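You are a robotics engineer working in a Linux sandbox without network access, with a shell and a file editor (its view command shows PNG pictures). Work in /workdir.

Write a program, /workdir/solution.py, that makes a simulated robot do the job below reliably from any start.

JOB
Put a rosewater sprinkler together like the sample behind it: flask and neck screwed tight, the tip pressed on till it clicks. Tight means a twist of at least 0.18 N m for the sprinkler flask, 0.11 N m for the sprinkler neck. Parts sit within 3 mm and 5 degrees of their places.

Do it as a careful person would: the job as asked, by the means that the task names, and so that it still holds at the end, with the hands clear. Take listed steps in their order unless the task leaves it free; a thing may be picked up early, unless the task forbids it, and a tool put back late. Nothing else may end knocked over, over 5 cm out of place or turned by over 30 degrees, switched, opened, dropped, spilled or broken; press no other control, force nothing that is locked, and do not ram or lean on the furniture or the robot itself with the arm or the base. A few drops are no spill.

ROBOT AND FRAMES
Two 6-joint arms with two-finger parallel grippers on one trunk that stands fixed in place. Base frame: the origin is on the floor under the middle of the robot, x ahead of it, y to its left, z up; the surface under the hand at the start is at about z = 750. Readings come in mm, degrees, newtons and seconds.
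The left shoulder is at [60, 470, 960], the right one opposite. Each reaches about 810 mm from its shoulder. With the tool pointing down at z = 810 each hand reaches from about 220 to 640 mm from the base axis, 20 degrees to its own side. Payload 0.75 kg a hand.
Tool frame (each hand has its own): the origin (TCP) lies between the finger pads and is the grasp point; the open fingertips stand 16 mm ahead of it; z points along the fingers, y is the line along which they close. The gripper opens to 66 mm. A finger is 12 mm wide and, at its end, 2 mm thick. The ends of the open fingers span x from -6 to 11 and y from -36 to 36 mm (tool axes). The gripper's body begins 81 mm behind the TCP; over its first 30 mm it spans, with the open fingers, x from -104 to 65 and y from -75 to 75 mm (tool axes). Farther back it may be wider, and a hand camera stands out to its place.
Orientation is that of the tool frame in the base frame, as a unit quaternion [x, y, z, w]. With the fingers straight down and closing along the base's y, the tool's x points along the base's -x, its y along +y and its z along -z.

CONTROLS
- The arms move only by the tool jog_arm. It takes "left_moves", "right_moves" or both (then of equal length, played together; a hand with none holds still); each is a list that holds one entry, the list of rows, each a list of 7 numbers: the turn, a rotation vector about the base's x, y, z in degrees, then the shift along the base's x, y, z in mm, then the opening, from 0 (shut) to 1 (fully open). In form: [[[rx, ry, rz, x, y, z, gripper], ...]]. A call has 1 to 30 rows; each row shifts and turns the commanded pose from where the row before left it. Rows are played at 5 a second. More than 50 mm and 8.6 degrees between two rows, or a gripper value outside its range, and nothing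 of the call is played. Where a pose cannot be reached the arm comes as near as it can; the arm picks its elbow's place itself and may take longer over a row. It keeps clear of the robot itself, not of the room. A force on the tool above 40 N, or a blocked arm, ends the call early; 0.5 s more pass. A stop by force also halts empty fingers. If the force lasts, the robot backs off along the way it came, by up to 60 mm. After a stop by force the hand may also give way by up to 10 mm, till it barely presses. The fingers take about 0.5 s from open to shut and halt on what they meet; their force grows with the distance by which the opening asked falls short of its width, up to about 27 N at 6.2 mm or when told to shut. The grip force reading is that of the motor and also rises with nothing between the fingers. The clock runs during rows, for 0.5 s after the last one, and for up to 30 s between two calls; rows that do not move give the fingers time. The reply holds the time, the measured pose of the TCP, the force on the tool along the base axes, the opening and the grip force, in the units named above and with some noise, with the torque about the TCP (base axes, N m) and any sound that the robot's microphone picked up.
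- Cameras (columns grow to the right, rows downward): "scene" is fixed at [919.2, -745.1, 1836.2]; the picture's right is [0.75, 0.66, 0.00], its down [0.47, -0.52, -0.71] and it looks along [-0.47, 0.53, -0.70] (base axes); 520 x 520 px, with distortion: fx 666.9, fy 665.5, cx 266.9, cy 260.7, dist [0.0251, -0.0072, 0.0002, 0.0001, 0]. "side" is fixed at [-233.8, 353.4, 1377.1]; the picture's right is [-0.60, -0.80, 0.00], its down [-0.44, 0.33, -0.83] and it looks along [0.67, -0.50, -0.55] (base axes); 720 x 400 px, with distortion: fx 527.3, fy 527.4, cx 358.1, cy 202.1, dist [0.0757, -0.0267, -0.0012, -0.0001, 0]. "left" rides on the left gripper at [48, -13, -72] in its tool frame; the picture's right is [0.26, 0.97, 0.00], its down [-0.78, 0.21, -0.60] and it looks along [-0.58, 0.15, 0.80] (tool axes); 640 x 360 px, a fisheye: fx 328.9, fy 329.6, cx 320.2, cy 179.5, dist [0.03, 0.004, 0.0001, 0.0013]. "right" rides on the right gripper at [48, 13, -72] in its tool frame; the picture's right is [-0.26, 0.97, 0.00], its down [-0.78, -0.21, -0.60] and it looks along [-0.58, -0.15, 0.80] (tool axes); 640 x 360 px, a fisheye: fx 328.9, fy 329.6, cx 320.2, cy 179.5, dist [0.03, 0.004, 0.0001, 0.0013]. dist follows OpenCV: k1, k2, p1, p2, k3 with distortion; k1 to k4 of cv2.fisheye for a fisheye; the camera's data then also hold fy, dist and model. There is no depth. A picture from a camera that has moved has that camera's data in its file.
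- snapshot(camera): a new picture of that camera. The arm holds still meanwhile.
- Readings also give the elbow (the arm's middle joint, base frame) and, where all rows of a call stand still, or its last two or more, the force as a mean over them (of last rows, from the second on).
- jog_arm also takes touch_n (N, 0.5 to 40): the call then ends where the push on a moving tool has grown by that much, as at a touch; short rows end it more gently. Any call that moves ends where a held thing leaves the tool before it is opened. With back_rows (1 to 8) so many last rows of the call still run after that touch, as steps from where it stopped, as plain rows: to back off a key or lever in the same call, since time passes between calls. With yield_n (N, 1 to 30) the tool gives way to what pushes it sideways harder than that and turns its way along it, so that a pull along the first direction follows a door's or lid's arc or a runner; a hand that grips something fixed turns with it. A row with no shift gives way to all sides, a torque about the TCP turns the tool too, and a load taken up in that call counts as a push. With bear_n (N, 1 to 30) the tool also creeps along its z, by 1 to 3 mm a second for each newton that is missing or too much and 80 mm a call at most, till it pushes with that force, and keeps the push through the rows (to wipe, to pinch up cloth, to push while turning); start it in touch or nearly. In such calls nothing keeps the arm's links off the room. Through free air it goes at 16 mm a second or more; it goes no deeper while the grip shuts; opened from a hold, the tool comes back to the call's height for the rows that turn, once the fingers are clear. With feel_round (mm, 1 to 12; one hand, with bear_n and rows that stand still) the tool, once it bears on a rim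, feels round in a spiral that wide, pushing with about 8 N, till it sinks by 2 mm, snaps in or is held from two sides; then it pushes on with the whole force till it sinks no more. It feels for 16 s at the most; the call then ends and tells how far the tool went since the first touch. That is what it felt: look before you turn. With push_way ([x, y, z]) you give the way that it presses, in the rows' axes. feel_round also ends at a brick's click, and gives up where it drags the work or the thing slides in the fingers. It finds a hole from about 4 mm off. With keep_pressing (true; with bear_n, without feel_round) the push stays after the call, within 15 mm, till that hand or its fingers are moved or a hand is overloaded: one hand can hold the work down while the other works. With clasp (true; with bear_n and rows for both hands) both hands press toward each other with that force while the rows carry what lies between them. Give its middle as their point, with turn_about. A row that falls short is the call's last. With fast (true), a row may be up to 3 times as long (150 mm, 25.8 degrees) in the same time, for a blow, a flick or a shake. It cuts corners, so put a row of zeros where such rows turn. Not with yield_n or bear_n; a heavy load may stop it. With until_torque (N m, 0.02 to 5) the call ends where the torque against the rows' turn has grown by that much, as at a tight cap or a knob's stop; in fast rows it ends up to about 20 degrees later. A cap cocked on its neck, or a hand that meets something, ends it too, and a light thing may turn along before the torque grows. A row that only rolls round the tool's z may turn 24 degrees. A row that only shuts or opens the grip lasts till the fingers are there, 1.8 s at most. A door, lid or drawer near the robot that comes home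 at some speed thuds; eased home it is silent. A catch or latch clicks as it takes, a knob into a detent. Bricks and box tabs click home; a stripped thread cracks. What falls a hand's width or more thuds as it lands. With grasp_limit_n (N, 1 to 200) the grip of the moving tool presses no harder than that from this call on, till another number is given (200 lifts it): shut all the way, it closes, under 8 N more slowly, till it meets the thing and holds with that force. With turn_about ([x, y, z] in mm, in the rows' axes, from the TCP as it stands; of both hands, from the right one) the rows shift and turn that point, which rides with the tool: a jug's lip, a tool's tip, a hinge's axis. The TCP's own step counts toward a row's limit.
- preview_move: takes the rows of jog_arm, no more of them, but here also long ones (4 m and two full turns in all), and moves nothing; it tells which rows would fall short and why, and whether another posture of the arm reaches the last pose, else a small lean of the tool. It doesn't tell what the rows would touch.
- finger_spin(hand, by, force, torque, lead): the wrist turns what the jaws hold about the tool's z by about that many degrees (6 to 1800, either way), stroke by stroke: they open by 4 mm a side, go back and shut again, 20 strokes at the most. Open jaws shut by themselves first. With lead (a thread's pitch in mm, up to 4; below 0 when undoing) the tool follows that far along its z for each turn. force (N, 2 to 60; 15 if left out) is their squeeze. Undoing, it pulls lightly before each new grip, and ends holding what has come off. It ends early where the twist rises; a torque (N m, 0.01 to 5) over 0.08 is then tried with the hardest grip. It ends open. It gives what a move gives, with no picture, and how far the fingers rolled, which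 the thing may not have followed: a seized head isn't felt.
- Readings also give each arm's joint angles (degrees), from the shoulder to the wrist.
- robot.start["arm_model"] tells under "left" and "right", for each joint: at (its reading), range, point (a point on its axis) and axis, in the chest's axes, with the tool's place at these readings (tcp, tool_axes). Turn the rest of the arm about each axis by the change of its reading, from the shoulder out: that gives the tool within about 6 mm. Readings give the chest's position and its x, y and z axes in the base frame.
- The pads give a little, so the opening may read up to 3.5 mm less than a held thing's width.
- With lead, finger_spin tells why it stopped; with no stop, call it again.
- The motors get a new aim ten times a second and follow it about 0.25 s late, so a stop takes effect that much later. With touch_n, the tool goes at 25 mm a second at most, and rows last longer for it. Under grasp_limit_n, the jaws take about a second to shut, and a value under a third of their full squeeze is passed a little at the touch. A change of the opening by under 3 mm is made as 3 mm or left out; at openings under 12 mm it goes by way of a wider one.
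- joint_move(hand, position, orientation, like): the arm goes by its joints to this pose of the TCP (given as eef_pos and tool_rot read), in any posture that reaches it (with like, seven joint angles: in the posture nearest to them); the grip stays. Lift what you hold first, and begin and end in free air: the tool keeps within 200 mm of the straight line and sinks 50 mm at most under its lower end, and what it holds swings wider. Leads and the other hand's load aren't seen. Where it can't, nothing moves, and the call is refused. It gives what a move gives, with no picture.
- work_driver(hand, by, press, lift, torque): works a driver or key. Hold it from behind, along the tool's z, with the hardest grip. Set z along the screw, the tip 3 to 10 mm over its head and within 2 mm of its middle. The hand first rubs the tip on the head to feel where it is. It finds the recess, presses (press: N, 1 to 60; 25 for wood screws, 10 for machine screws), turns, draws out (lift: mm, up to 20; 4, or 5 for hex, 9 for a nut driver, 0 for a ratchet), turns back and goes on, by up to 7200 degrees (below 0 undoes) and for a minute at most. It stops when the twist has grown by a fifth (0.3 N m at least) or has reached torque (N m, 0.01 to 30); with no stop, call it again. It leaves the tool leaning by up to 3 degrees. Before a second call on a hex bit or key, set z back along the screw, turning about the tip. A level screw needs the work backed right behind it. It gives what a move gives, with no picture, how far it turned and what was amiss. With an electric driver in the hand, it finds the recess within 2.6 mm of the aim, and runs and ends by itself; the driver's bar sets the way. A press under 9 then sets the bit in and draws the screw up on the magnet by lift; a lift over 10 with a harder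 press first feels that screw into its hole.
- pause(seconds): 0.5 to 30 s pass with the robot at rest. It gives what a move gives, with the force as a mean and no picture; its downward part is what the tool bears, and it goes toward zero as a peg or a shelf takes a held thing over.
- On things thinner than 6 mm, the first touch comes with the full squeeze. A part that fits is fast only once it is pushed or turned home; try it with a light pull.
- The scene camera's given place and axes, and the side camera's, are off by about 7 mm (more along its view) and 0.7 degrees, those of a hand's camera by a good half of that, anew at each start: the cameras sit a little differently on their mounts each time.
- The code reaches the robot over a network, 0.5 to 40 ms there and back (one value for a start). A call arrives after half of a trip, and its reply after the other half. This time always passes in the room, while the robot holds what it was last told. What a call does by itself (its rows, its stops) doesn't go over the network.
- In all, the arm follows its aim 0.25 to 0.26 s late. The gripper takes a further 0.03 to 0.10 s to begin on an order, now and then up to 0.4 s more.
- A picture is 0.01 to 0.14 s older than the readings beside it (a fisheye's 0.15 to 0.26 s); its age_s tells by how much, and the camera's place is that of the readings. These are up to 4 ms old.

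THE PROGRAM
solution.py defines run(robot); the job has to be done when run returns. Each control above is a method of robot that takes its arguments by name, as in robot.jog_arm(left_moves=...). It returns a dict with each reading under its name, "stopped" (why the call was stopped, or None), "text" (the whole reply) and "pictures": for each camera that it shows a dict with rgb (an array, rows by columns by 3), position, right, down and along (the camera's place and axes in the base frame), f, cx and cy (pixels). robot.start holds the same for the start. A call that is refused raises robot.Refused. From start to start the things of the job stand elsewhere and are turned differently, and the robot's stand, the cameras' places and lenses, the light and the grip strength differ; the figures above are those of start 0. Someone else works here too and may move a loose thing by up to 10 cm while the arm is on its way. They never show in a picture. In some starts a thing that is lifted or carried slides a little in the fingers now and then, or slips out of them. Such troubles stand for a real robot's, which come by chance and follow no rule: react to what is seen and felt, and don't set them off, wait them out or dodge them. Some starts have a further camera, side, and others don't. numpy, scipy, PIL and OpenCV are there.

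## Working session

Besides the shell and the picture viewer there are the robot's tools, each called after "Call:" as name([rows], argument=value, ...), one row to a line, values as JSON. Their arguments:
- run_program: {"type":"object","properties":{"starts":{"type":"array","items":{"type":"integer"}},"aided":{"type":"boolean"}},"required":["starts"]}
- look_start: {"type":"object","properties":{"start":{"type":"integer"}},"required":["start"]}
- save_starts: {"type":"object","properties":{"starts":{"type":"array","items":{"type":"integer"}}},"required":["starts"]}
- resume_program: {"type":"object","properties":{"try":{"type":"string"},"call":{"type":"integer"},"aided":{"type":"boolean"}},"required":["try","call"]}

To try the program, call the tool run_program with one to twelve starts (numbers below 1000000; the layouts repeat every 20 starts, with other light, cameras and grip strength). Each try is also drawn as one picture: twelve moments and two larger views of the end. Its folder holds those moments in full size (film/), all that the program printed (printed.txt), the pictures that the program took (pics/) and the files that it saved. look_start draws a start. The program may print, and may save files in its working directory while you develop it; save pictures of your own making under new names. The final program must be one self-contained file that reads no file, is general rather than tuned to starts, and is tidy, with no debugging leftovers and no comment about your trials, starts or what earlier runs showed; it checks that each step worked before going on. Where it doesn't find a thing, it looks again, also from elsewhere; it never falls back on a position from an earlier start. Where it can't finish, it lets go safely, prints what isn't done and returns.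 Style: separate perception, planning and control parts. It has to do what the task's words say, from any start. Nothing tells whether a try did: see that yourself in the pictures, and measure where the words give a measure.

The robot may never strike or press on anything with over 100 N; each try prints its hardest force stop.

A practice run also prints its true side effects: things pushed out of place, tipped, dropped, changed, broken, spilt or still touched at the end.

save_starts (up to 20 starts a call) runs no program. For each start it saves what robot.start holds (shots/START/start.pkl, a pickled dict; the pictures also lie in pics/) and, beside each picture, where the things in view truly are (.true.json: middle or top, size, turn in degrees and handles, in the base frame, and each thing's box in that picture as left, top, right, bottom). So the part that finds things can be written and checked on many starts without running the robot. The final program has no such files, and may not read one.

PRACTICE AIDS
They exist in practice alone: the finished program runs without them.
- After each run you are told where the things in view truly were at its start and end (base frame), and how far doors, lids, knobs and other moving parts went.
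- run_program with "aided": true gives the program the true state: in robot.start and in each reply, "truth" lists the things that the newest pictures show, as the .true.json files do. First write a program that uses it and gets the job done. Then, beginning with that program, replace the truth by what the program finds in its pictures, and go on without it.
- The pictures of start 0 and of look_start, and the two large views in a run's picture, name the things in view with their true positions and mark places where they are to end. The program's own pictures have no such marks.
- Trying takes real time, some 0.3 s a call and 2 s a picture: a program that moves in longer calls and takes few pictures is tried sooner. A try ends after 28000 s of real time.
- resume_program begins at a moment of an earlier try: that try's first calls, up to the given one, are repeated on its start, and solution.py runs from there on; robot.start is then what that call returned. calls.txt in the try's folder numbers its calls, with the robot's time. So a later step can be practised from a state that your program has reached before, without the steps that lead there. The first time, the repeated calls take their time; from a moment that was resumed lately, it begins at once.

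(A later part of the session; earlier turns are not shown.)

```bash
cd /workdir && cat src/e_control.py | sed -n 330,660p
```

```text
        Where it is not sure how the part hangs, the hand sinks until it stands still well above its aim.
        """
        belief, place = self.belief, self.planner.spare_place(arm.hand, part)
        if place is None:
            return

        def over(height):
            landing = holding_pose(footing(part, belief.relative(part, arm.hand)), *place)
            return self.planner.above(arm.hand, landing, landing[2, 3] + height)

        arm.travel(over(45), self.load(arm.hand))
        belief.loosen(part, self.IN_HAND)
        self.see([arm.hand])
        if arm.holds_properly():
            arm.go(over(10), step=6)
            arm.go(over(0), step=2, push=self.TOUCH, free=False, rest=1)
        else:
            for height in range(40, -100, -4):
                before = arm.tool[2, 3]
                arm.go(over(height), step=2, free=False, rest=1)
                self.trace(arm, part, "lag %.1f at %d" % ((arm.tool - over(height))[2, 3], height))
                if arm.tool[2, 3] > max(before - 1, over(height)[2, 3] + self.TOUCHING_LAG):
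                    break
        self.trace(arm, part, "SET DOWN")
        belief.put(part, None, shifted(belief.pose(part), (over(0) - arm.tool)[2, 3] * UP), self.eyes.ASTRAY)
        self.let_go(arm)

    def stand_up(self, part):
        """Turns a stray part over, in as many goes as it takes, till it can be brought to its place.

        The tip is nearly round and easily misjudged, so it has to stand upright for that.
        """
        belief, planner = self.belief, self.planner
        for _ in range(self.MOST_REPEATS):
            if part not in belief.strays():
                return
            if (part != "tip" or self.lean(part) < 10) and planner.grip(part, self.destination(part)):
                return
            if not planner.grip(part):
                self.site_foot(crowded=True)
            self.set_down(self.take(part), part)
            if not belief.carrier(part) and not self.examine(part, belief.pose(part)):
                raise Setback(f"the {part} has not stayed where it was set down")

    def move_foot(self, way):
        """Slides the work, which is too heavy to be lifted at arm's length, over the table; the hand bears most of its weight."""
        belief = self.belief
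        handle = next(name for name in self.RELIEF if name in belief.stack("foot"))
        bend, bottom = np.array(way) + belief.position(handle) - belief.position("foot")
        arm = self.grasp(handle, bottom)
        hold = belief.relative(handle, arm.hand)
        goal = holding_pose(hold, bottom, self.putting_axes(arm, handle, hold, bottom))
        belief.hand_over("foot", arm.hand, self.IN_HAND)
        try:
            for stage in (holding_pose(hold, bend, arm.tool[:3, :3]), goal):
                arm.go(stage, step=5, push=-self.RELIEF[handle], free=False, rest=1)
                self.trace(arm, "foot")
                self.check_hold(arm, handle)
            arm.go(shifted(goal, -UP), step=2, free=False, rest=1)
        finally:
            belief.put("foot", None, pose([*belief.position("foot")[:2], TABLE_Z]), self.ON_TABLE)
        self.let_go(arm)
        self.see([arm.hand], "foot")

    def site_foot(self, crowded=False):
        """Brings the foot to where the hands can work on it. Once it bears parts, it is moved only if it has to be."""
        belief, planner = self.belief, self.planner
        if crowded or len(belief.stack("foot")) == 1 or not planner.driver(belief.position("foot")):
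            way = planner.slide()
            if way and np.linalg.norm(way[-1] - belief.position("foot")) > 10:
                self.move_foot(way)
        if not planner.driver(belief.position("foot")):
            raise Setback("the foot is out of reach")

    def watch(self, arm, point):
        """Brings the other hand to where it sees a point from the side. Returns the cameras that see the point."""
        other = self.arms[OTHER[arm.hand]]
        lookout = self.planner.lookout(other.hand, point)
        if lookout is None:
            return [arm.hand]
        other.travel(lookout)
        return [arm.hand, other.hand]

    def put_on(self, arm, part):
        """Lowers a held part over the stud of its base until it rests. Returns the cameras that see it there."""
        belief, base, rest = self.belief, PARTS[part].base, PARTS[part].loose
        entry = SHAPES[base].height
        allowance, steepest = PARTS[part].play
        axes = self.putting_axes(arm, part, belief.relative(part, arm.hand), belief.position(base) + rest * UP)

        def over(height):
            return holding_pose(belief.relative(part, arm.hand), outward(belief.pose(base), height * UP), axes)

        def look(loosen=True):
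            self.check_hold(arm, part)
            if loosen:
                belief.loosen(part, self.IN_HAND)
                belief.loosen("foot", self.NUDGED)
            self.see(cameras, part, "foot")
            self.trace(arm, part)

        self.park(OTHER[arm.hand])
        arm.carry_low(over(entry), self.load(arm.hand))
        arm.travel(self.planner.above(arm.hand, over(entry), over(entry + 30)[2, 3]), self.load(arm.hand))
        cameras = self.watch(arm, outward(belief.pose(base), entry * UP))
        look()
        for _ in range(9):
            arm.go(over(entry + 14), step=5, rest=2)
            look(loosen=False)
            arm.go(over(entry + 7), step=2, rest=2)
            look(loosen=False)
            arm.settle(over(entry + 3.5), 2.2)
            arm.go(over(entry - 4), step=1.5, free=False, rest=1)
            self.trace(arm, part)
            for push in (0, 1.5, 3):
                if self.height(part) > rest + allowance / 3 and (push < 2 or self.height(part) < entry - 3):
                    deepest = rest - 1 if self.height(part) < entry - 3 else self.height(part) - 3
                    arm.go(over(deepest), step=2, push=push, free=False, rest=1)
                    self.trace(arm, part)
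            look()
            if self.height(part) < rest + allowance and self.lean(part) < steepest:
                self.seat(part, rest)
                return cameras
            arm.go(shifted(arm.tool, (entry + 16 - self.height(part)) * UP), step=3, free=False, rest=2)
            look()
        raise Setback(f"the {part} does not go onto the {base}")

    def seat(self, part, height):
        self.belief.put(part, PARTS[part].base, pose(height * UP), self.ON_STUD)
        self.belief.loosen("foot", self.NUDGED)

    # ---------------------------------------------------------------- screwing

    def screw(self, part, holder):
        """Turns a part that rests on its thread until it is tight, taking hold anew for each stroke of the wrist."""
        belief, grip = self.belief, PARTS[part].thread.grip
        ready = (holder and holder.hand == self.planner.driver(belief.position("foot"))
                 and angle_between(holder.tool[:3, 2], -UP) < 2.5)
        if ready:
            self.spin(holder, part)
        if holder:
            self.let_go(holder)
            self.see([holder.hand], part)
        self.site_foot()
        arm = self.use(self.planner.driver(belief.position("foot")))
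        heading = self.planner.heading(arm.hand, belief.position("foot"))
        if not ready:
            self.hover(arm, part, grip, tool_axes(heading))
        arm.set_gap(approach_gap(grip))
        for _ in range(8):
            arm.go(shifted(grasp_pose(grip, belief.pose(part), tool_axes(heading + arm.joints[5])), 26 * UP))
            arm.recover_command()
            arm.roll(arm.joints[5] - self.STROKE_START)
            self.close_in(arm, part, grip, tool_axes(heading + self.STROKE_START))
            twist = self.spin(arm, part) and self.tighten(arm, part)
            if twist:
                print(f"The {part} is screwed tight with about {twist:.2f} N m.")
                self.let_go(arm)
                self.seat(part, PARTS[part].home)
                return arm
            arm.press(0)
            arm.set_gap(approach_gap(grip))
            arm.go(shifted(arm.tool, 10 * UP), step=6, free=False)
        raise Setback(f"the {part} does not get tight")

    def spin(self, arm, part):
        """Turns a gripped part quickly along the free length of its thread. Returns whether the wrist can go on to tighten."""
        start, loose, home = arm.joints[5], PARTS[part].loose, PARTS[part].home
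        angle, stopped = min(start - self.STROKE_END, self.FREE_TURN - self.turned[part]), None
        if angle > 10:
            arm.press(4)
            stopped = arm.roll(angle, until_torque=0.1)
            self.turned[part] = self.FREE_TURN if stopped else self.turned[part] + angle
            self.trace(arm, part, self.turned[part])
        self.seat(part, loose + (home - loose) * self.turned[part] / self.FREE_TURN)
        return not stopped and arm.joints[5] > self.STROKE_END + 80

    def tighten(self, arm, part):
        """Turns a gripped part in small steps until the twist is well over what is needed or grows no more.

        Returns that twist, or None if the part is not tight yet.
        """
        _, needed, push = PARTS[part].thread
        twist, strains = 0.0, []
        arm.press(push)
        while arm.joints[5] > self.STROKE_END and len(strains) < 14:
            if arm.roll(8.0 if twist < 0.4 * needed else 3.0, rest=2):
                return None
            self.check_hold(arm, part)
            twist = arm.twist(1)
            if twist > 0.5 * needed or len(strains) > 1:
                twist = arm.twist(5)
                strains += [twist] * bool(twist > 0.5 * needed)
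            self.trace(arm, part, 'twist %.3f' % twist)
            if twist > 1.3 * needed + 0.03:
                return twist
        twist = np.mean(sorted(strains)[-3:]) if len(strains) > 2 else 0.0
        return twist if twist > needed + 0.03 else None

    # ---------------------------------------------------------------- pressing

    def press_home(self, part, holder):
        """Pushes a gripped part down, harder and harder, until it clicks."""
        arm = holder or self.grasp(part, self.belief.position(part))
        start, clicked = arm.tool, False
        for force in (6, 9, 11, 13, 15, 17):
            arm.press(force, start)
            self.trace(arm, part, force)
            clicked = any(sound in self.eyes.reading["text"] for sound in ("snap", "click"))
            if clicked or not arm.holds_properly():
                break
        self.seat(part, PARTS[part].home if clicked else PARTS[part].loose)
        self.let_go(arm)
        if not clicked:
            self.belief.hand_over(part, None, self.eyes.ASTRAY)
            raise Setback(f"the {part} does not click")
        print(f"The {part} has clicked home.")

    def press_square(self, part):
        """Presses on a part's top with shut fingers, as it may have clicked in askew. Returns the arm."""
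        belief, planner, place = self.belief, self.planner, self.belief.position(part)
        arm = self.use(planner.nearer_hand(place))
        axes = tool_axes(planner.heading(arm.hand, place))

        def over(height):
            return pose(outward(belief.pose(part), (SHAPES[part].height + height) * UP) - axes @ Gripper.FINGERTIP, axes)

        axes = planner.above(arm.hand, over(0), over(30)[2, 3])[:3, :3]
        arm.travel(over(24))
        self.see([arm.hand], part)
        arm.go(over(10), step=4, rest=2)
        self.see([arm.hand], part)
        arm.set_gap(0)
        arm.settle(over(3), 1.5)
        arm.go(over(0), step=1.5, free=False, rest=1)
        start = arm.tool
        for force in (5, 8, 10, 0):
            arm.press(force, start)
            self.trace(arm, part, force)
        arm.go(shifted(arm.tool, 12 * UP), step=4, free=False)
        self.let_go(arm)
        return arm

    # ---------------------------------------------------------------- the whole

    def fit(self, part):
        """Brings a part from wherever it is to its place and fastens it."""
        belief, holder, cameras = self.belief, None, []
        if part not in belief.stack("foot"):
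            self.site_foot()
            self.stand_up(part)
            if not belief.carrier(part):
                self.take(part, self.destination(part))
            holder = self.arms[belief.carrier(part)]
            cameras = self.put_on(holder, part)
        if PARTS[part].thread:
            cameras = self.watch(self.screw(part, holder), belief.position(part))
        elif PARTS[part].home < PARTS[part].loose:
            if holder or self.height(part) > PARTS[part].home + 2.5:
                self.press_home(part, holder)
            cameras = self.watch(self.press_square(part), belief.position(part))
        elif holder:
            self.let_go(holder)
        self.see(cameras, part)
        self.trace(self.arms["left"], part, "FITTED")
        if abs(self.height(part) - PARTS[part].home) > 2.5 or self.lean(part) > 4.5:
            raise Setback(f"the {part} does not sit in its place")

    def withdraw(self):
        """Gets both hands empty and clear of the work."""
        belief = self.belief
        for arm in self.arms.values():
            if not arm.holds_something():
                belief.bodies.pop(belief.held(arm.hand), None)
            elif belief.held(arm.hand) and not arm.holds_properly():
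                self.eyes.hold_from_gap(arm.hand)
            if belief.held(arm.hand):
                self.rise(arm)
            else:
                self.let_go(arm)
        for hand in sorted(HANDS, key=lambda hand: (bool(belief.held(hand)), -self.arms[hand].tool[2, 3])):
            if belief.held(hand):
                self.set_down(self.arms[hand], belief.held(hand))
            self.park(hand)

    def assemble(self):
        """Fits the parts in their order. Whatever goes wrong, it clears the hands and looks at everything anew."""
        setbacks = Counter()
        for arm in self.arms.values():
            arm.jump(arm.home)
        while self.to_do and sum(setbacks.values()) < self.MOST_SETBACKS and self.MOST_REPEATS not in setbacks.values():
            try:
                if setbacks:
                    self.withdraw()
                self.survey(suspects=self.to_do[:1] if max(setbacks.values(), default=0) > 1 else [])
                while self.to_do:
                    self.fit(self.to_do[0])
                    self.to_do.pop(0)
            except Exception as setback:
                print(f"Setback: {setback}.")
                self.blame(setback)
                setbacks[str(setback)] += 1

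    def finish(self):
        """Ends with the hands empty and clear of the work. Returns whether they are."""
        for _ in range(3):
            try:
                self.withdraw()
            except Exception as setback:
                print(f"Setback while withdrawing: {setback}.")
                continue
            if not any(arm.holds_something() for arm in self.arms.values()):
                return True
        return False

    def blame(self, *args):
        pass

    def trace(self, *args):
        pass
```

```bash
cd /workdir && cat src/b_belief.py
```

```text
# ======================================================================== perception: pictures

class Picture:
    """A picture with its colours sorted into materials, and with the robot's own parts masked."""

    def __init__(self, camera, data, joints, gaps):
        self.camera, self.joints, self.gaps, self.fits = camera, joints, gaps, {}
        self.lens = Lens(data)
        self.given = given_pose(data)
        rgb = data["rgb"].astype(np.float32)
        lab = cv2.cvtColor(cv2.GaussianBlur(rgb / 255, (0, 0), 0.7), cv2.COLOR_RGB2Lab)
        self.materials = self._materials(rgb)
        self.colour = np.dstack([lab * np.float32([0.6, 1, 1]), 20 * ramp(self.materials[ENAMEL], 0.35, 1)])
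        self.masked = self._robot_mask(rgb)
        self.specks = self._specks(rgb)

    @staticmethod
    def _specks(rgb):
        """How much darker than its near surroundings each pixel is."""
        light = cv2.GaussianBlur(rgb.mean(2), (0, 0), 0.6)
        around = cv2.morphologyEx(light, cv2.MORPH_CLOSE, cv2.getStructuringElement(cv2.MORPH_ELLIPSE, (7, 7)))
        return (around - light) / (around + 20)

    @staticmethod
    def _materials(rgb):
        smooth = np.log(cv2.GaussianBlur(rgb, (0, 0), 0.8) + 12)
        red, yellow = smooth[..., 0] - smooth[..., 1], smooth[..., 1] - smooth[..., 2]
        light = rgb.mean(2)
        grey = (light > 60) & (rgb.max(2) < 245) & (np.abs(red - 0.03) < 0.1) & (np.abs(yellow - 0.1) < 0.11)
        if grey.sum() < 100:
            grey = np.ones_like(grey)
        red, yellow, level = red - np.median(red[grey]), yellow - np.median(yellow[grey]), np.median(light[grey])
        glare = ramp(smooth[..., :2].mean(2), np.log(min(1.45 * level, 225) + 12), np.log(min(1.8 * level, 250) + 13))
        lit = ramp(light, 25, 45)
        felt = ramp(-red, 0.12, 0.3)
        wood = ramp(red, 0.04, 0.13) * ramp(yellow, 0.03, 0.1) * lit
        brass = np.maximum(ramp(yellow, 0.06, 0.18) * ramp(red, -0.35, -0.15) * ramp(red, 0.22, 0.12) * lit, glare)
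        copper = np.maximum(ramp(red, 0.12, 0.3), 0.7 * glare)
        enamel = cv2.morphologyEx(ramp(-red, 0.38, 0.68), cv2.MORPH_CLOSE, cv2.getStructuringElement(cv2.MORPH_ELLIPSE, (7, 7)))
        rubber = ramp(light, 0.7 * level, 0.4 * level) * (1 - felt)
        return np.float32([felt, wood, brass, copper, np.maximum(enamel, 0.35 * felt), rubber])

    @staticmethod
    def _robot_mask(rgb):
        smooth = cv2.GaussianBlur(rgb, (0, 0), 1.5)
        light = smooth.mean(2)
        dark = (light < 0.42 * np.percentile(light, 75)) & (smooth[..., 1] - smooth[..., 0] < 9)
        dark = cv2.morphologyEx(dark.astype(np.uint8), cv2.MORPH_OPEN, np.ones((5, 5)))
        _, labels, stats, _ = cv2.connectedComponentsWithStats(dark)
        large = stats[:, cv2.CC_STAT_AREA] > 1500
        large[0] = False
        return cv2.dilate(large[labels].astype(np.uint8), np.ones((9, 9))) > 0

    def without(self, camera, bodies):
        """The same picture with some solids of revolution, given as shapes and poses, masked as well."""
        twin, mask = copy(self), np.zeros(self.masked.shape, np.uint8)
        for shape, frame in bodies:
            rings = inward(camera, outward(frame, shape.rings))
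            for pair in zip(rings, rings[1:]):
                if np.min(pair, axis=(0, 1))[2] > 5:
                    cv2.fillConvexPoly(mask, cv2.convexHull(np.int32(self.lens.project(np.vstack(pair)).round())), 1)
        twin.masked = self.masked | (cv2.dilate(mask, np.ones((5, 5))) > 0)
        return twin

    def unmasked(self):
        twin = copy(self)
        twin.masked = np.zeros_like(self.masked)
        return twin

    @staticmethod
    def sample(image, pixels):
        pixels = pixels.astype(np.float32)
        return cv2.remap(image, pixels[..., 0], pixels[..., 1], cv2.INTER_LINEAR, borderMode=cv2.BORDER_REPLICATE)

    def material_at(self, camera, points, material):
        """How much the picture shows of a material at some points, and whether it shows those points at all."""
        local = inward(camera, points)
        pixels = self.lens.project(local)
        shown = (local[..., 2] > 5) & self.lens.covers(pixels)
        columns, rows = np.moveaxis(np.round(pixels).astype(int) * shown[..., None], -1, 0)
        shown &= ~self.masked[rows, columns]
        return self.materials[material, rows, columns] * shown, shown

    def contrast(self, camera, inner, outer, material):
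        """How much more of a material shows at the inner points than at the outer ones, and which pairs show."""
        (inside, shown), (outside, also_shown) = (self.material_at(camera, points, material) for points in (inner, outer))
        return (inside - outside) * (shown & also_shown), shown & also_shown

    def match(self, outline, spread):
        """For each outline point: how far along its normal the fitting edge lies, and how clear that edge is."""
        reach = np.ceil(3 * spread.max() + 2.5)
        steps = np.arange(-reach, reach + 0.1, 0.5)
        normals = outline["normal"]
        pixels = outline["pixel"][:, None] + steps[:, None] * normals[:, None]
        sideways = np.c_[normals[:, 1], -normals[:, 0]][:, None]
        colour = sum(self.sample(self.colour, pixels + k * sideways) for k in (-1, 0, 1)) / 3
        rows = np.arange(len(normals))
        material = np.array([self.sample(layer, pixels) for layer in self.materials])[outline["material"], rows]
        slope = np.linalg.norm(colour[:, 2:] - colour[:, :-2], axis=2)[:, 2:-2]
        middle, steps = slope[:, 1:-1], steps[4:-4]
        crease = (outline["kind"] == CREASE)[:, None]
        gate = np.where(crease, 0.5 * (0.05 + material[:, :-8]), 0.05 + material[:, :-8] * (1 - 0.7 * material[:, 8:]))
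        quality = ((middle >= slope[:, :-2]) & (middle > slope[:, 2:])) * middle / (middle + 5) * gate
        score = quality * np.exp(-steps ** 2 / (2 * spread[:, None] ** 2)) * (np.abs(steps) < 3 * spread[:, None])
        best = score.argmax(1)
        before, peak, after = (slope[rows, best + k] for k in range(3))
        fraction = 0.25 * (before - after) / np.minimum(before - 2 * peak + after, -1e-6)
        found = score[rows, best] > 0
        return (steps[best] + fraction) * found, quality[rows, best] * found


def given_pose(data):
    axes = Rotation.from_matrix(np.c_[data["right"], data["down"], data["along"]]).as_matrix()
    return pose(data["position"], axes)


def read_pose(reading, hand):
    return pose(reading[hand + "_eef_pos"], Rotation.from_quat(reading[hand + "_tool_rot"]).as_matrix())


# ======================================================================== perception: where things are

# A thing with its nominal place in the frame of its parent: the room (None), a hand or another body.
Body = namedtuple("Body", "shape parent place")


class Belief:
    """One Gaussian over the arms' joint errors, the cameras' mounts and the poses of all bodies.

    Each has a block of six numbers. Pictures update them all at once, by fitting outlines to edges.
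    """
    JOINT_ERROR = np.array([1.5, 1.5, 1.5, 2.5, 2.5, 3.0])
    JOINT_DRIFT = np.array([0.06, 0.08, 0.08, 0.15, 0.15, 0.15])
    DRIFT_LENGTH = 15.0
    HAND_MOUNT = np.array([0.45, 0.45, 0.45, 2.5, 2.5, 5.0])
    FIXED_MOUNT = np.array([0.6, 0.6, 0.6, 6.0, 6.0, 12.0])
    EDGE_NOISE = 1.5
    SPREADS = (9.0, 6.0, 4.0, 2.8, 2.0, 1.4, 1.1)

    def __init__(self, start):
        self.mean, self.covariance = np.zeros(0), np.zeros((0, 0))
        self.blocks, self.priors, self.bodies = {}, {}, {}
        self.chains = {hand: Chain(start, hand) for hand in HANDS}
        self.mounts = {hand: inverse(read_pose(start, hand)) @ given_pose(start["pictures"][hand]) for hand in HANDS}
        self.joints = {hand: self.chains[hand].zero for hand in HANDS}
        self.cameras = tuple(start["pictures"])
        for hand in HANDS:
            self._restart(("error", hand), self.JOINT_ERROR)
            self._restart(("drift", hand), self.JOINT_DRIFT)
        for camera in self.cameras:
            self._restart(("mount", camera), self.HAND_MOUNT if camera in HANDS else self.FIXED_MOUNT)

    # ---------------------------------------------------------------- bookkeeping

    def _restart(self, key, sigma):
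        if key not in self.blocks:
            self.blocks[key] = slice(len(self.mean), len(self.mean) + 6)
            self.mean, self.covariance = np.pad(self.mean, (0, 6)), np.pad(self.covariance, (0, 6))
        block = self.blocks[key]
        self.priors[key] = np.square(sigma)
        self.mean[block] = self.covariance[block] = self.covariance[:, block] = 0
        self.covariance[block, block] = np.diag(self.priors[key])

    def copy(self):
        twin = copy(self)
        for field in ("mean", "covariance", "blocks", "priors", "bodies", "joints"):
            setattr(twin, field, getattr(self, field).copy())
        return twin

    def put(self, name, parent, place, sigma):
        """Starts a body anew at a place in its parent's frame; sigma is for its turn, then its shift."""
        self.bodies[name] = Body(SHAPES[name], parent, place)
        self._restart(name, sigma)

    def swivel(self, name, pivot, rotation):
        """Turns a body about one of its points, in its own axes."""
        block = self.blocks[name]
        moved = pose(self.mean[block][3:], turn(self.mean[block][:3])) @ pose(pivot - rotation @ pivot, rotation)
        self.mean[block] = np.r_[turn_vector(moved[:3, :3]), moved[:3, 3]]

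    def loosen(self, key, sigma):
        block = self.blocks[key]
        self.covariance[block, block] += np.diag(np.square(sigma))

    def forget_certainty(self):
        """Keeps the estimates but returns to the first uncertainty, so that pictures can be used once more."""
        self.covariance = np.diag(np.concatenate([self.priors[key] for key in self.blocks]))

    def hand_over(self, name, parent, sigma):
        """Ties a body, where it stands, to another parent, and adds to its uncertainty."""
        body, block = self.bodies[name], self.blocks[name]
        frame, twists = self.frame(name)
        parent_frame, parent_twists = self.frame(parent)
        change = np.eye(len(self.mean))
        change[block] = np.linalg.solve(self._own_twists(frame, frame), twists - parent_twists)
        self.covariance = change @ self.covariance @ change.T
        self.bodies[name] = body._replace(parent=parent, place=inverse(parent_frame) @ frame)
        self.mean[block] = 0
        self.loosen(name, sigma)

    def follow(self, joints):
        """Takes the arms' new readings; what was learnt for one posture only fades as they leave it."""
        for hand in HANDS:
            keep = self._kept_drift(hand, joints[hand])
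            block = self.blocks["drift", hand]
            self.mean[block] *= keep
            self.covariance[block] *= keep
            self.covariance[:, block] *= keep
            self.loosen(("drift", hand), self.JOINT_DRIFT * np.sqrt(1 - keep ** 2))
            self.joints[hand] = joints[hand]

    def _kept_drift(self, hand, joints):
        way = np.linalg.norm((joints - self.joints[hand]) * [1, 1, 1, 1, 1, 0.1])
        return np.exp(-way / self.DRIFT_LENGTH)

    def held(self, hand):
        """The body that is in a hand, or None."""
        return next((name for name, body in self.bodies.items() if body.parent == hand), None)

    def carrier(self, name):
        """The hand that a body goes with, or None."""
        while name in self.bodies:
            name = self.bodies[name].parent
        return name

    def stack(self, name):
        """A body and all that sit on it."""
        return [name, *(upper for other, body in self.bodies.items() if body.parent == name for upper in self.stack(other))]

    def strays(self):
        """The parts that lie about, neither on their pegs nor on the work nor in a hand."""
        return [name for name, body in self.bodies.items() if name in PARTS and PARTS[name].base and body.parent is None]

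    def ground(self, points):
        """The height of the table, or of a board's felt, under some points."""
        over = [(np.abs(inward(self.pose(name), points)[..., :2]) < SHAPES[name].half).all(-1) for name in BOARDS]
        return TABLE_Z + Board.felt_z * np.any(over, axis=0)

    def joint_error(self, hand, joints):
        """True less read joint angles, near these readings."""
        drift = self.mean[self.blocks["drift", hand]] * self._kept_drift(hand, joints)
        return self.mean[self.blocks["error", hand]] + drift

    # ---------------------------------------------------------------- frames

    @staticmethod
    def _own_twists(frame, nominal):
        axes = frame[:3, :3] * DEG
        return np.block([[axes, np.zeros((3, 3))], [np.cross(frame[:3, 3], axes.T).T, nominal[:3, :3]]])

    def _displaced(self, key, nominal, twists):
        block = self.blocks[key]
        frame = nominal @ pose(self.mean[block][3:], turn(self.mean[block][:3]))
        twists = twists.copy()
        twists[:, block] += self._own_twists(frame, nominal)
        return frame, twists

    def frame(self, name):
        """The pose of a body or a tool, and how each number of the estimate moves it."""
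        twists = np.zeros((6, len(self.mean)))
        if name is None:
            return np.eye(4), twists
        if name in HANDS:
            joints = self.joints[name]
            tool, by_joint = self.chains[name].forward_twists(joints + self.joint_error(name, joints))
            twists[:, self.blocks["error", name]] = twists[:, self.blocks["drift", name]] = by_joint
            return tool, twists
        body = self.bodies[name]
        parent, twists = self.frame(body.parent)
        return self._displaced(name, parent @ body.place, twists)

    def camera_frame(self, picture):
        if picture.camera not in HANDS:
            return self._displaced(("mount", picture.camera), picture.given, self.frame(None)[1])
        tool, twists = self.frame(picture.camera)
        return self._displaced(("mount", picture.camera), tool @ self.mounts[picture.camera], twists)

    def pose(self, name):
        return self.frame(name)[0]

    def position(self, name):
        return self.pose(name)[:3, 3]

    def relative(self, name, other):
        return inverse(self.pose(other)) @ self.pose(name)

    def doubt(self, name, other, point):
        """Covariance of the gap between two frames at a point of the room."""
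        twists = self.frame(name)[1] - self.frame(other)[1]
        rates = twists[3:] + np.cross(twists[:3].T, point).T
        return rates @ self.covariance @ rates.T

    # ---------------------------------------------------------------- fitting

    def outline(self, picture, names, spacing=3.5):
        """The visible edge points of these bodies, with the rate at which the estimate moves each across its edge."""
        camera, camera_twists = self.camera_frame(picture)
        lens, eye = picture.lens, camera[:3, 3]
        frames = {name: self.frame(name) for name in self.bodies}
        seen = [(name, self.bodies[name].shape, *frames[name]) for name in names]
        fingers = None
        if picture.camera in HANDS:
            fingers, (tool, tool_twists) = Fingers(picture.gaps[picture.camera]), self.frame(picture.camera)
            if fingers.gap > Fingers.SMALLEST_GAP:
                seen.append(("fingers", fingers, tool, tool_twists))
        pieces = []
        for name, shape, frame, twists in seen:
            step = spacing * np.linalg.norm(eye - frame[:3, 3]) / lens.focal[0]
            points, tangents, normals, kind, material, weight = shape.edges(inward(frame, eye), step)
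            points = outward(frame, points)
            local = inward(camera, points)
            pixels = lens.project(local)
            keep = (local[:, 2] > 5) & lens.covers(pixels)
            if name != "fingers":
                keep &= ~behind_trunk(eye, points)
                if self.bodies[name].parent != picture.camera:
                    keep[keep] = ~picture.masked[pixels[keep, 1].astype(int), pixels[keep, 0].astype(int)]
                if fingers:
                    keep &= ~fingers.hides(inward(tool, eye), inward(tool, points))
            for other, body in self.bodies.items():
                keep[keep] = ~self._hidden(body.shape, frames[other][0], eye, points[keep], -0.25 if other == name else 1.0)
            rates = np.stack([(lens.project(local[keep] + 1e-2 * axis) - pixels[keep]) / 1e-2 for axis in camera[:3, :3]], -1)
            along = unit(np.einsum("nij,nj->ni", rates, tangents[keep] @ frame[:3, :3].T))
            across = np.c_[-along[:, 1], along[:, 0]]
            gradient = np.einsum("ni,nij->nj", across, rates)
            side = np.where((gradient * (normals[keep] @ frame[:3, :3].T)).sum(1, keepdims=True) < 0, -1.0, 1.0)
            gradient *= side
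            pieces.append(dict(name=np.full(keep.sum(), name), pixel=pixels[keep], normal=across * side, kind=kind[keep],
                               material=material[keep], weight=weight[keep],
                               rate=np.c_[np.cross(points[keep], gradient), gradient] @ (twists - camera_twists)))
        return {key: np.concatenate([piece[key] for piece in pieces]) for key in pieces[0]} if pieces else None

    @staticmethod
    def _hidden(shape, frame, eye, points, grow):
        middle = outward(frame, [0, 0, shape.height / 2]) - eye
        size = np.hypot(shape.radius, shape.height / 2) + 2
        near = np.linalg.norm(np.cross(unit(points - eye), middle), axis=1) < size
        if near.any():
            near[near] = shape.hides(inward(frame, eye), inward(frame, points[near]), grow)
        return near

    def observe(self, picture, names, pins=()):
        """Fits these bodies to the picture. Returns, for each, how well it fits (0 to 1) and its count of edge points.

        Pins (body, point on it, pixel) tell roughly where a body shows; they only start the fit.
        """
        prior, information = self.mean.copy(), np.linalg.inv(self.covariance)
        for _ in range(3 if pins else 0):
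            rates, misses = self._pinned(picture, pins)
            pull = rates.T @ misses / 4 + information @ (prior - self.mean)
            self.mean += np.linalg.solve(information + rates.T @ rates / 4, pull)
        for widest in self.SPREADS:
            outline = self.outline(picture, names)
            if outline is None or len(outline["name"]) < 3:
                self.mean = prior
                return {name: (0.0, 0) for name in names}
            rates = outline["rate"]
            spread = np.clip(2 * np.sqrt(((rates @ self.covariance) * rates).sum(1)), self.SPREADS[-1], widest)
            misses, quality = picture.match(outline, spread)
            step = np.zeros_like(prior)
            for _ in range(5):
                left = misses - rates @ step
                weight = quality * outline["weight"] / (1 + (left / (0.6 * spread)) ** 2) / self.EDGE_NOISE ** 2
                total = information + rates.T @ (rates * weight[:, None])
                step = np.linalg.solve(total, rates.T @ (weight * misses) + information @ (prior - self.mean))
            self.mean += step
        self.covariance = np.linalg.inv((total + total.T) / 2)
        agreement = quality * (np.abs(misses - rates @ step) < 1.2)
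        limb = outline["kind"] == LIMB
        return {name: (float(agreement[mine].mean()) if mine.any() else 0.0, int(mine.sum()))
                for name in (*names, "fingers") for mine in [limb & (outline["name"] == name)]}

    def _pinned(self, picture, pins):
        camera, camera_twists = self.camera_frame(picture)
        rates, misses = [], []
        for name, point, pixel in pins:
            frame, twists = self.frame(name)
            point = outward(frame, point)
            local = inward(camera, point)
            shown = picture.lens.project(local)
            gradient = (picture.lens.project(local + 1e-2 * camera[:3, :3]) - shown).T / 1e-2
            rates.append(np.c_[np.cross(point, gradient), gradient] @ (twists - camera_twists))
            misses.append(pixel - shown)
        return np.vstack(rates), np.concatenate(misses)
```

```bash
cd /workdir && cat e11.py dev3.py; ls runs | tail -20; cat sm.py
```

```text
def run(robot):
    R=spy_on(robot); A=R.A=Assembler(R); t=time.time()
    try: A.assemble(); A.finish(); print('!! left:',A.to_do,'%.0fs'%(time.time()-t),miss_stats())
    except Exception: print('!!',traceback.format_exc())
    finally: pickle.dump(R.log,open('log.pkl','wb'))

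SLID_TAG='!! '
import pickle,time,traceback,sys
LOG=open('dev.txt','w'); print0=print
def print(*a,**k): print0(*a,**k,file=LOG,flush=True); str(a[0]).startswith(('Set','!!','Not')) and print0(*a)
class Spy:
    """robot proxy that logs calls"""
    def __init__(s,robot): s.r=robot; s.start=robot.start; s.Refused=robot.Refused; s.log=[('start',{},robot.start)]; s.T=tdict(robot.start.get('truth',[])); s.rgb=None; s.A=None
    def __getattr__(s,name):
        def f(**k):
            r=getattr(s.r,name)(**k); s.log.append((name,k,{a:b for a,b in r.items() if a!='pictures'})); N=tdict(r.get('truth',[]))
            E=s.A.eyes.reading if name=='snapshot' else r
            for n,t in N.items():
                if n in s.T and np.linalg.norm(np.subtract(t['centre'],s.T[n]['centre']))>4 and not s.A.belief.carrier(n):
                    d=[np.subtract(E[h+'_eef_pos'],s.T[n]['centre']).round() for h in HANDS]
                    print('   MOVED #%d'%(len(s.log)-1),n,s.T[n]['centre'],t['centre'],t['yaw']-s.T[n]['yaw'],t['tilt'],'hand',min(d,key=np.linalg.norm))
            s.T.update(N)
            if name=='snapshot': s.rgb=r['pictures'][k['camera']]['rgb']
            else:
                x=' | '.join(l for l in r['text'].split('\n') if not l.startswith(('left_','right_','clock','chest','left joints','right joints','stops so','head pan')))
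                if x: print('   !#%d'%(len(s.log)-1),x[:260])
            return r
        return f
NPIC=[0]
def spy_on(robot):
    R=Spy(robot); look0=Eyes.look; seek0=Eyes.seek
    def seek(s,p,n):
        r=seek0(s,p,n); s.txt+=' [%s%s]'%(n[:4],'+' if r else '-'); return r
    def look(s,c):
        s.txt=''; pic=look0(s,c); NPIC[0]+=1; B=s.belief; held=[n for n,b in B.bodies.items() if b.parent==c]
        print('  look',NPIC[0],'#%d'%(len(R.log)-1),c[0],' '.join('%s:%.2f'%(k[:4],v[0]) for k,v in pic.fits.items() if v[1]>20),s.txt,*['hold %s %s'%(B.relative(n,c)[:3,3],B.relative(n,c)[:2,2]*57.3) for n in held])
        cv2.imwrite('o%02d.jpg'%NPIC[0],overlay(B,pic,R.rgb)[...,::-1]); return pic
    fh0=Eyes.follow_hold
    def fh(s,p,n):
        a=s.belief.relative(n,p.camera); t=time.time(); fh0(s,p,n); b=s.belief.relative(n,p.camera); piv=PARTS[n].carry.height*UP
        if np.abs(a-b).max()>1e-6: print(SLID_TAG+'slid',n,(outward(b,piv)-outward(a,piv)).round(1),'%.0fdeg'%angle_between(a[:3,2],b[:3,2]),'#%d'%(len(R.log)-1))
    Eyes.follow_hold=fh
    Eyes.look=look; Eyes.seek=seek
    def trace(s,arm,part,*x):
        B=s.belief; rel=B.relative(part,PARTS[part].base) if part!='foot' else B.pose(part); t=R.T.get(part); f=R.T.get('foot')
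        print('    ',part,'#%d'%(len(R.log)-1),'rel',rel[:3,3],'tilt %.1f'%angle_between(rel[:3,2],UP),'z %.1f roll %.1f lag %.1f'%(arm.tool[2,3],arm.joints[5],arm.chain.solve(arm.command,arm.joints)[5]-arm.joints[5]),'F',arm.read('force'),'Tz',arm.read('torque')[2],'gap',arm.read('finger_gap'),*x,'' if t is None else 'T y%d t%d z%d fy%d'%(t['yaw'],t['tilt'],t['foot_top_z'][0],f['yaw']))
    Assembler.trace=trace
    for nm in('survey','take','move_foot','put_on','screw','press_home','withdraw','set_down','stand_up'):
        def wrap(nm,f):
            def g(s,*a,**k): print('==',nm,*[getattr(x,'hand',x) for x in a],'#%d'%(len(R.log)-1)); return f(s,*a,**k)
            return g
        setattr(Assembler,nm,wrap(nm,getattr(Assembler,nm)))
    ex0=Assembler.examine
    def ex(s,part,rough):
        t=time.time(); n=NPIC[0]; r=ex0(s,part,rough); B=s.belief; T=R.T.get(part,{})
        print('!! examine',part,r and (outward(B.pose(part),SHAPES[part].height/2*UP).round().tolist(),round(s.lean(part)),B.bodies[part].parent),'T',T.get('centre'),T.get('tilt'),'%dpics #%d'%(NPIC[0]-n,len(R.log)-1)); return r
    Assembler.examine=ex
    return R
Assembler.blame=lambda s,e: isinstance(e,Setback) or print('!! BUG',traceback.format_exc())
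MISS=[]
_f0=Arm._follow
def _fl(s,path,push=0.,free=True,rest=0):
    k=s.command_known
    try: _f0(s,path,push,free,rest)
    finally:
        if free and path is not None: MISS.append((*np.abs(np.array(path[-1])-s.joints)[:5],*np.abs(s.sag)[:5],k))
Arm._follow=_fl
def miss_stats(): M=np.array(MISS); k=M[:,-1]>0; return 'miss %s unknown %s sag %s'%(M[k,:5].max(0).round(1),M[~k,:3].max(0,initial=0).round(1),M[:,5:10].max(0).round(1))
066_start78
066_start79
068_start0
068_start1
068_start3
069_start0
069_start1
069_start11
069_start13
069_start3
069_start4
069_start6
069_start8
070_start14
070_start15
070_start17
070_start5
070_start70
070_start71
070_start8
import sys,re,glob
# compact summary of dev logs
for d in sorted(glob.glob(f'runs/{sys.argv[1]}_start*'),key=lambda x:int(x.split('start')[1])):
    L=[l.replace('head pan, tilt: ','H') for l in open(d+'/dev.txt').read().split('\n') if not re.search(r'head pan[^|]*$',l)]; out=[]; first={}; tw={}; tries={}; sec=None
    for l in L:
        if l.startswith('=='): sec=l.split()[1]
        if 'left: []' in l: continue
        m=re.match(r'     (\w+) #.*T y(-?\d+) t(\d+) z(\d+) fy(-?\d+)',l)
        if m:
            p=m[1]; y,t,z,fy=map(int,m.groups()[1:])
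            if sec=='put_on': first[p]=y-fy; tries[p]=tries.get(p,0)+1
            x=re.search(r'twist (-?[\d.]+)',l)
            if x: tw.setdefault(p,[]).append(float(x[1]))
            if 'FITTED' in l:
                s='%s n%d t%d z%d'%(p[:4],tries.get(p,0),t,z)
                if p in tw:
                    a=(first[p]-(y-fy)+180)%360-180
                    if p=='flask': fl=y-fy
                    s+=' %ddeg %.2f/%d'%(a,max(tw[p]),len(tw[p]))
                out.append(s)
        if ('MOVED' in l and not re.search(r'MOVED #\d+ (tip .* 993.0|bead|collar|flask|neck)',l)) or l.startswith(('Set','!!')) or (l.startswith('   !') and 'snap' not in l): out.append('\n      '+l.strip()[:170]+'\n   ')
    print(d.split('start')[1],' | '.join(out).rstrip())
```

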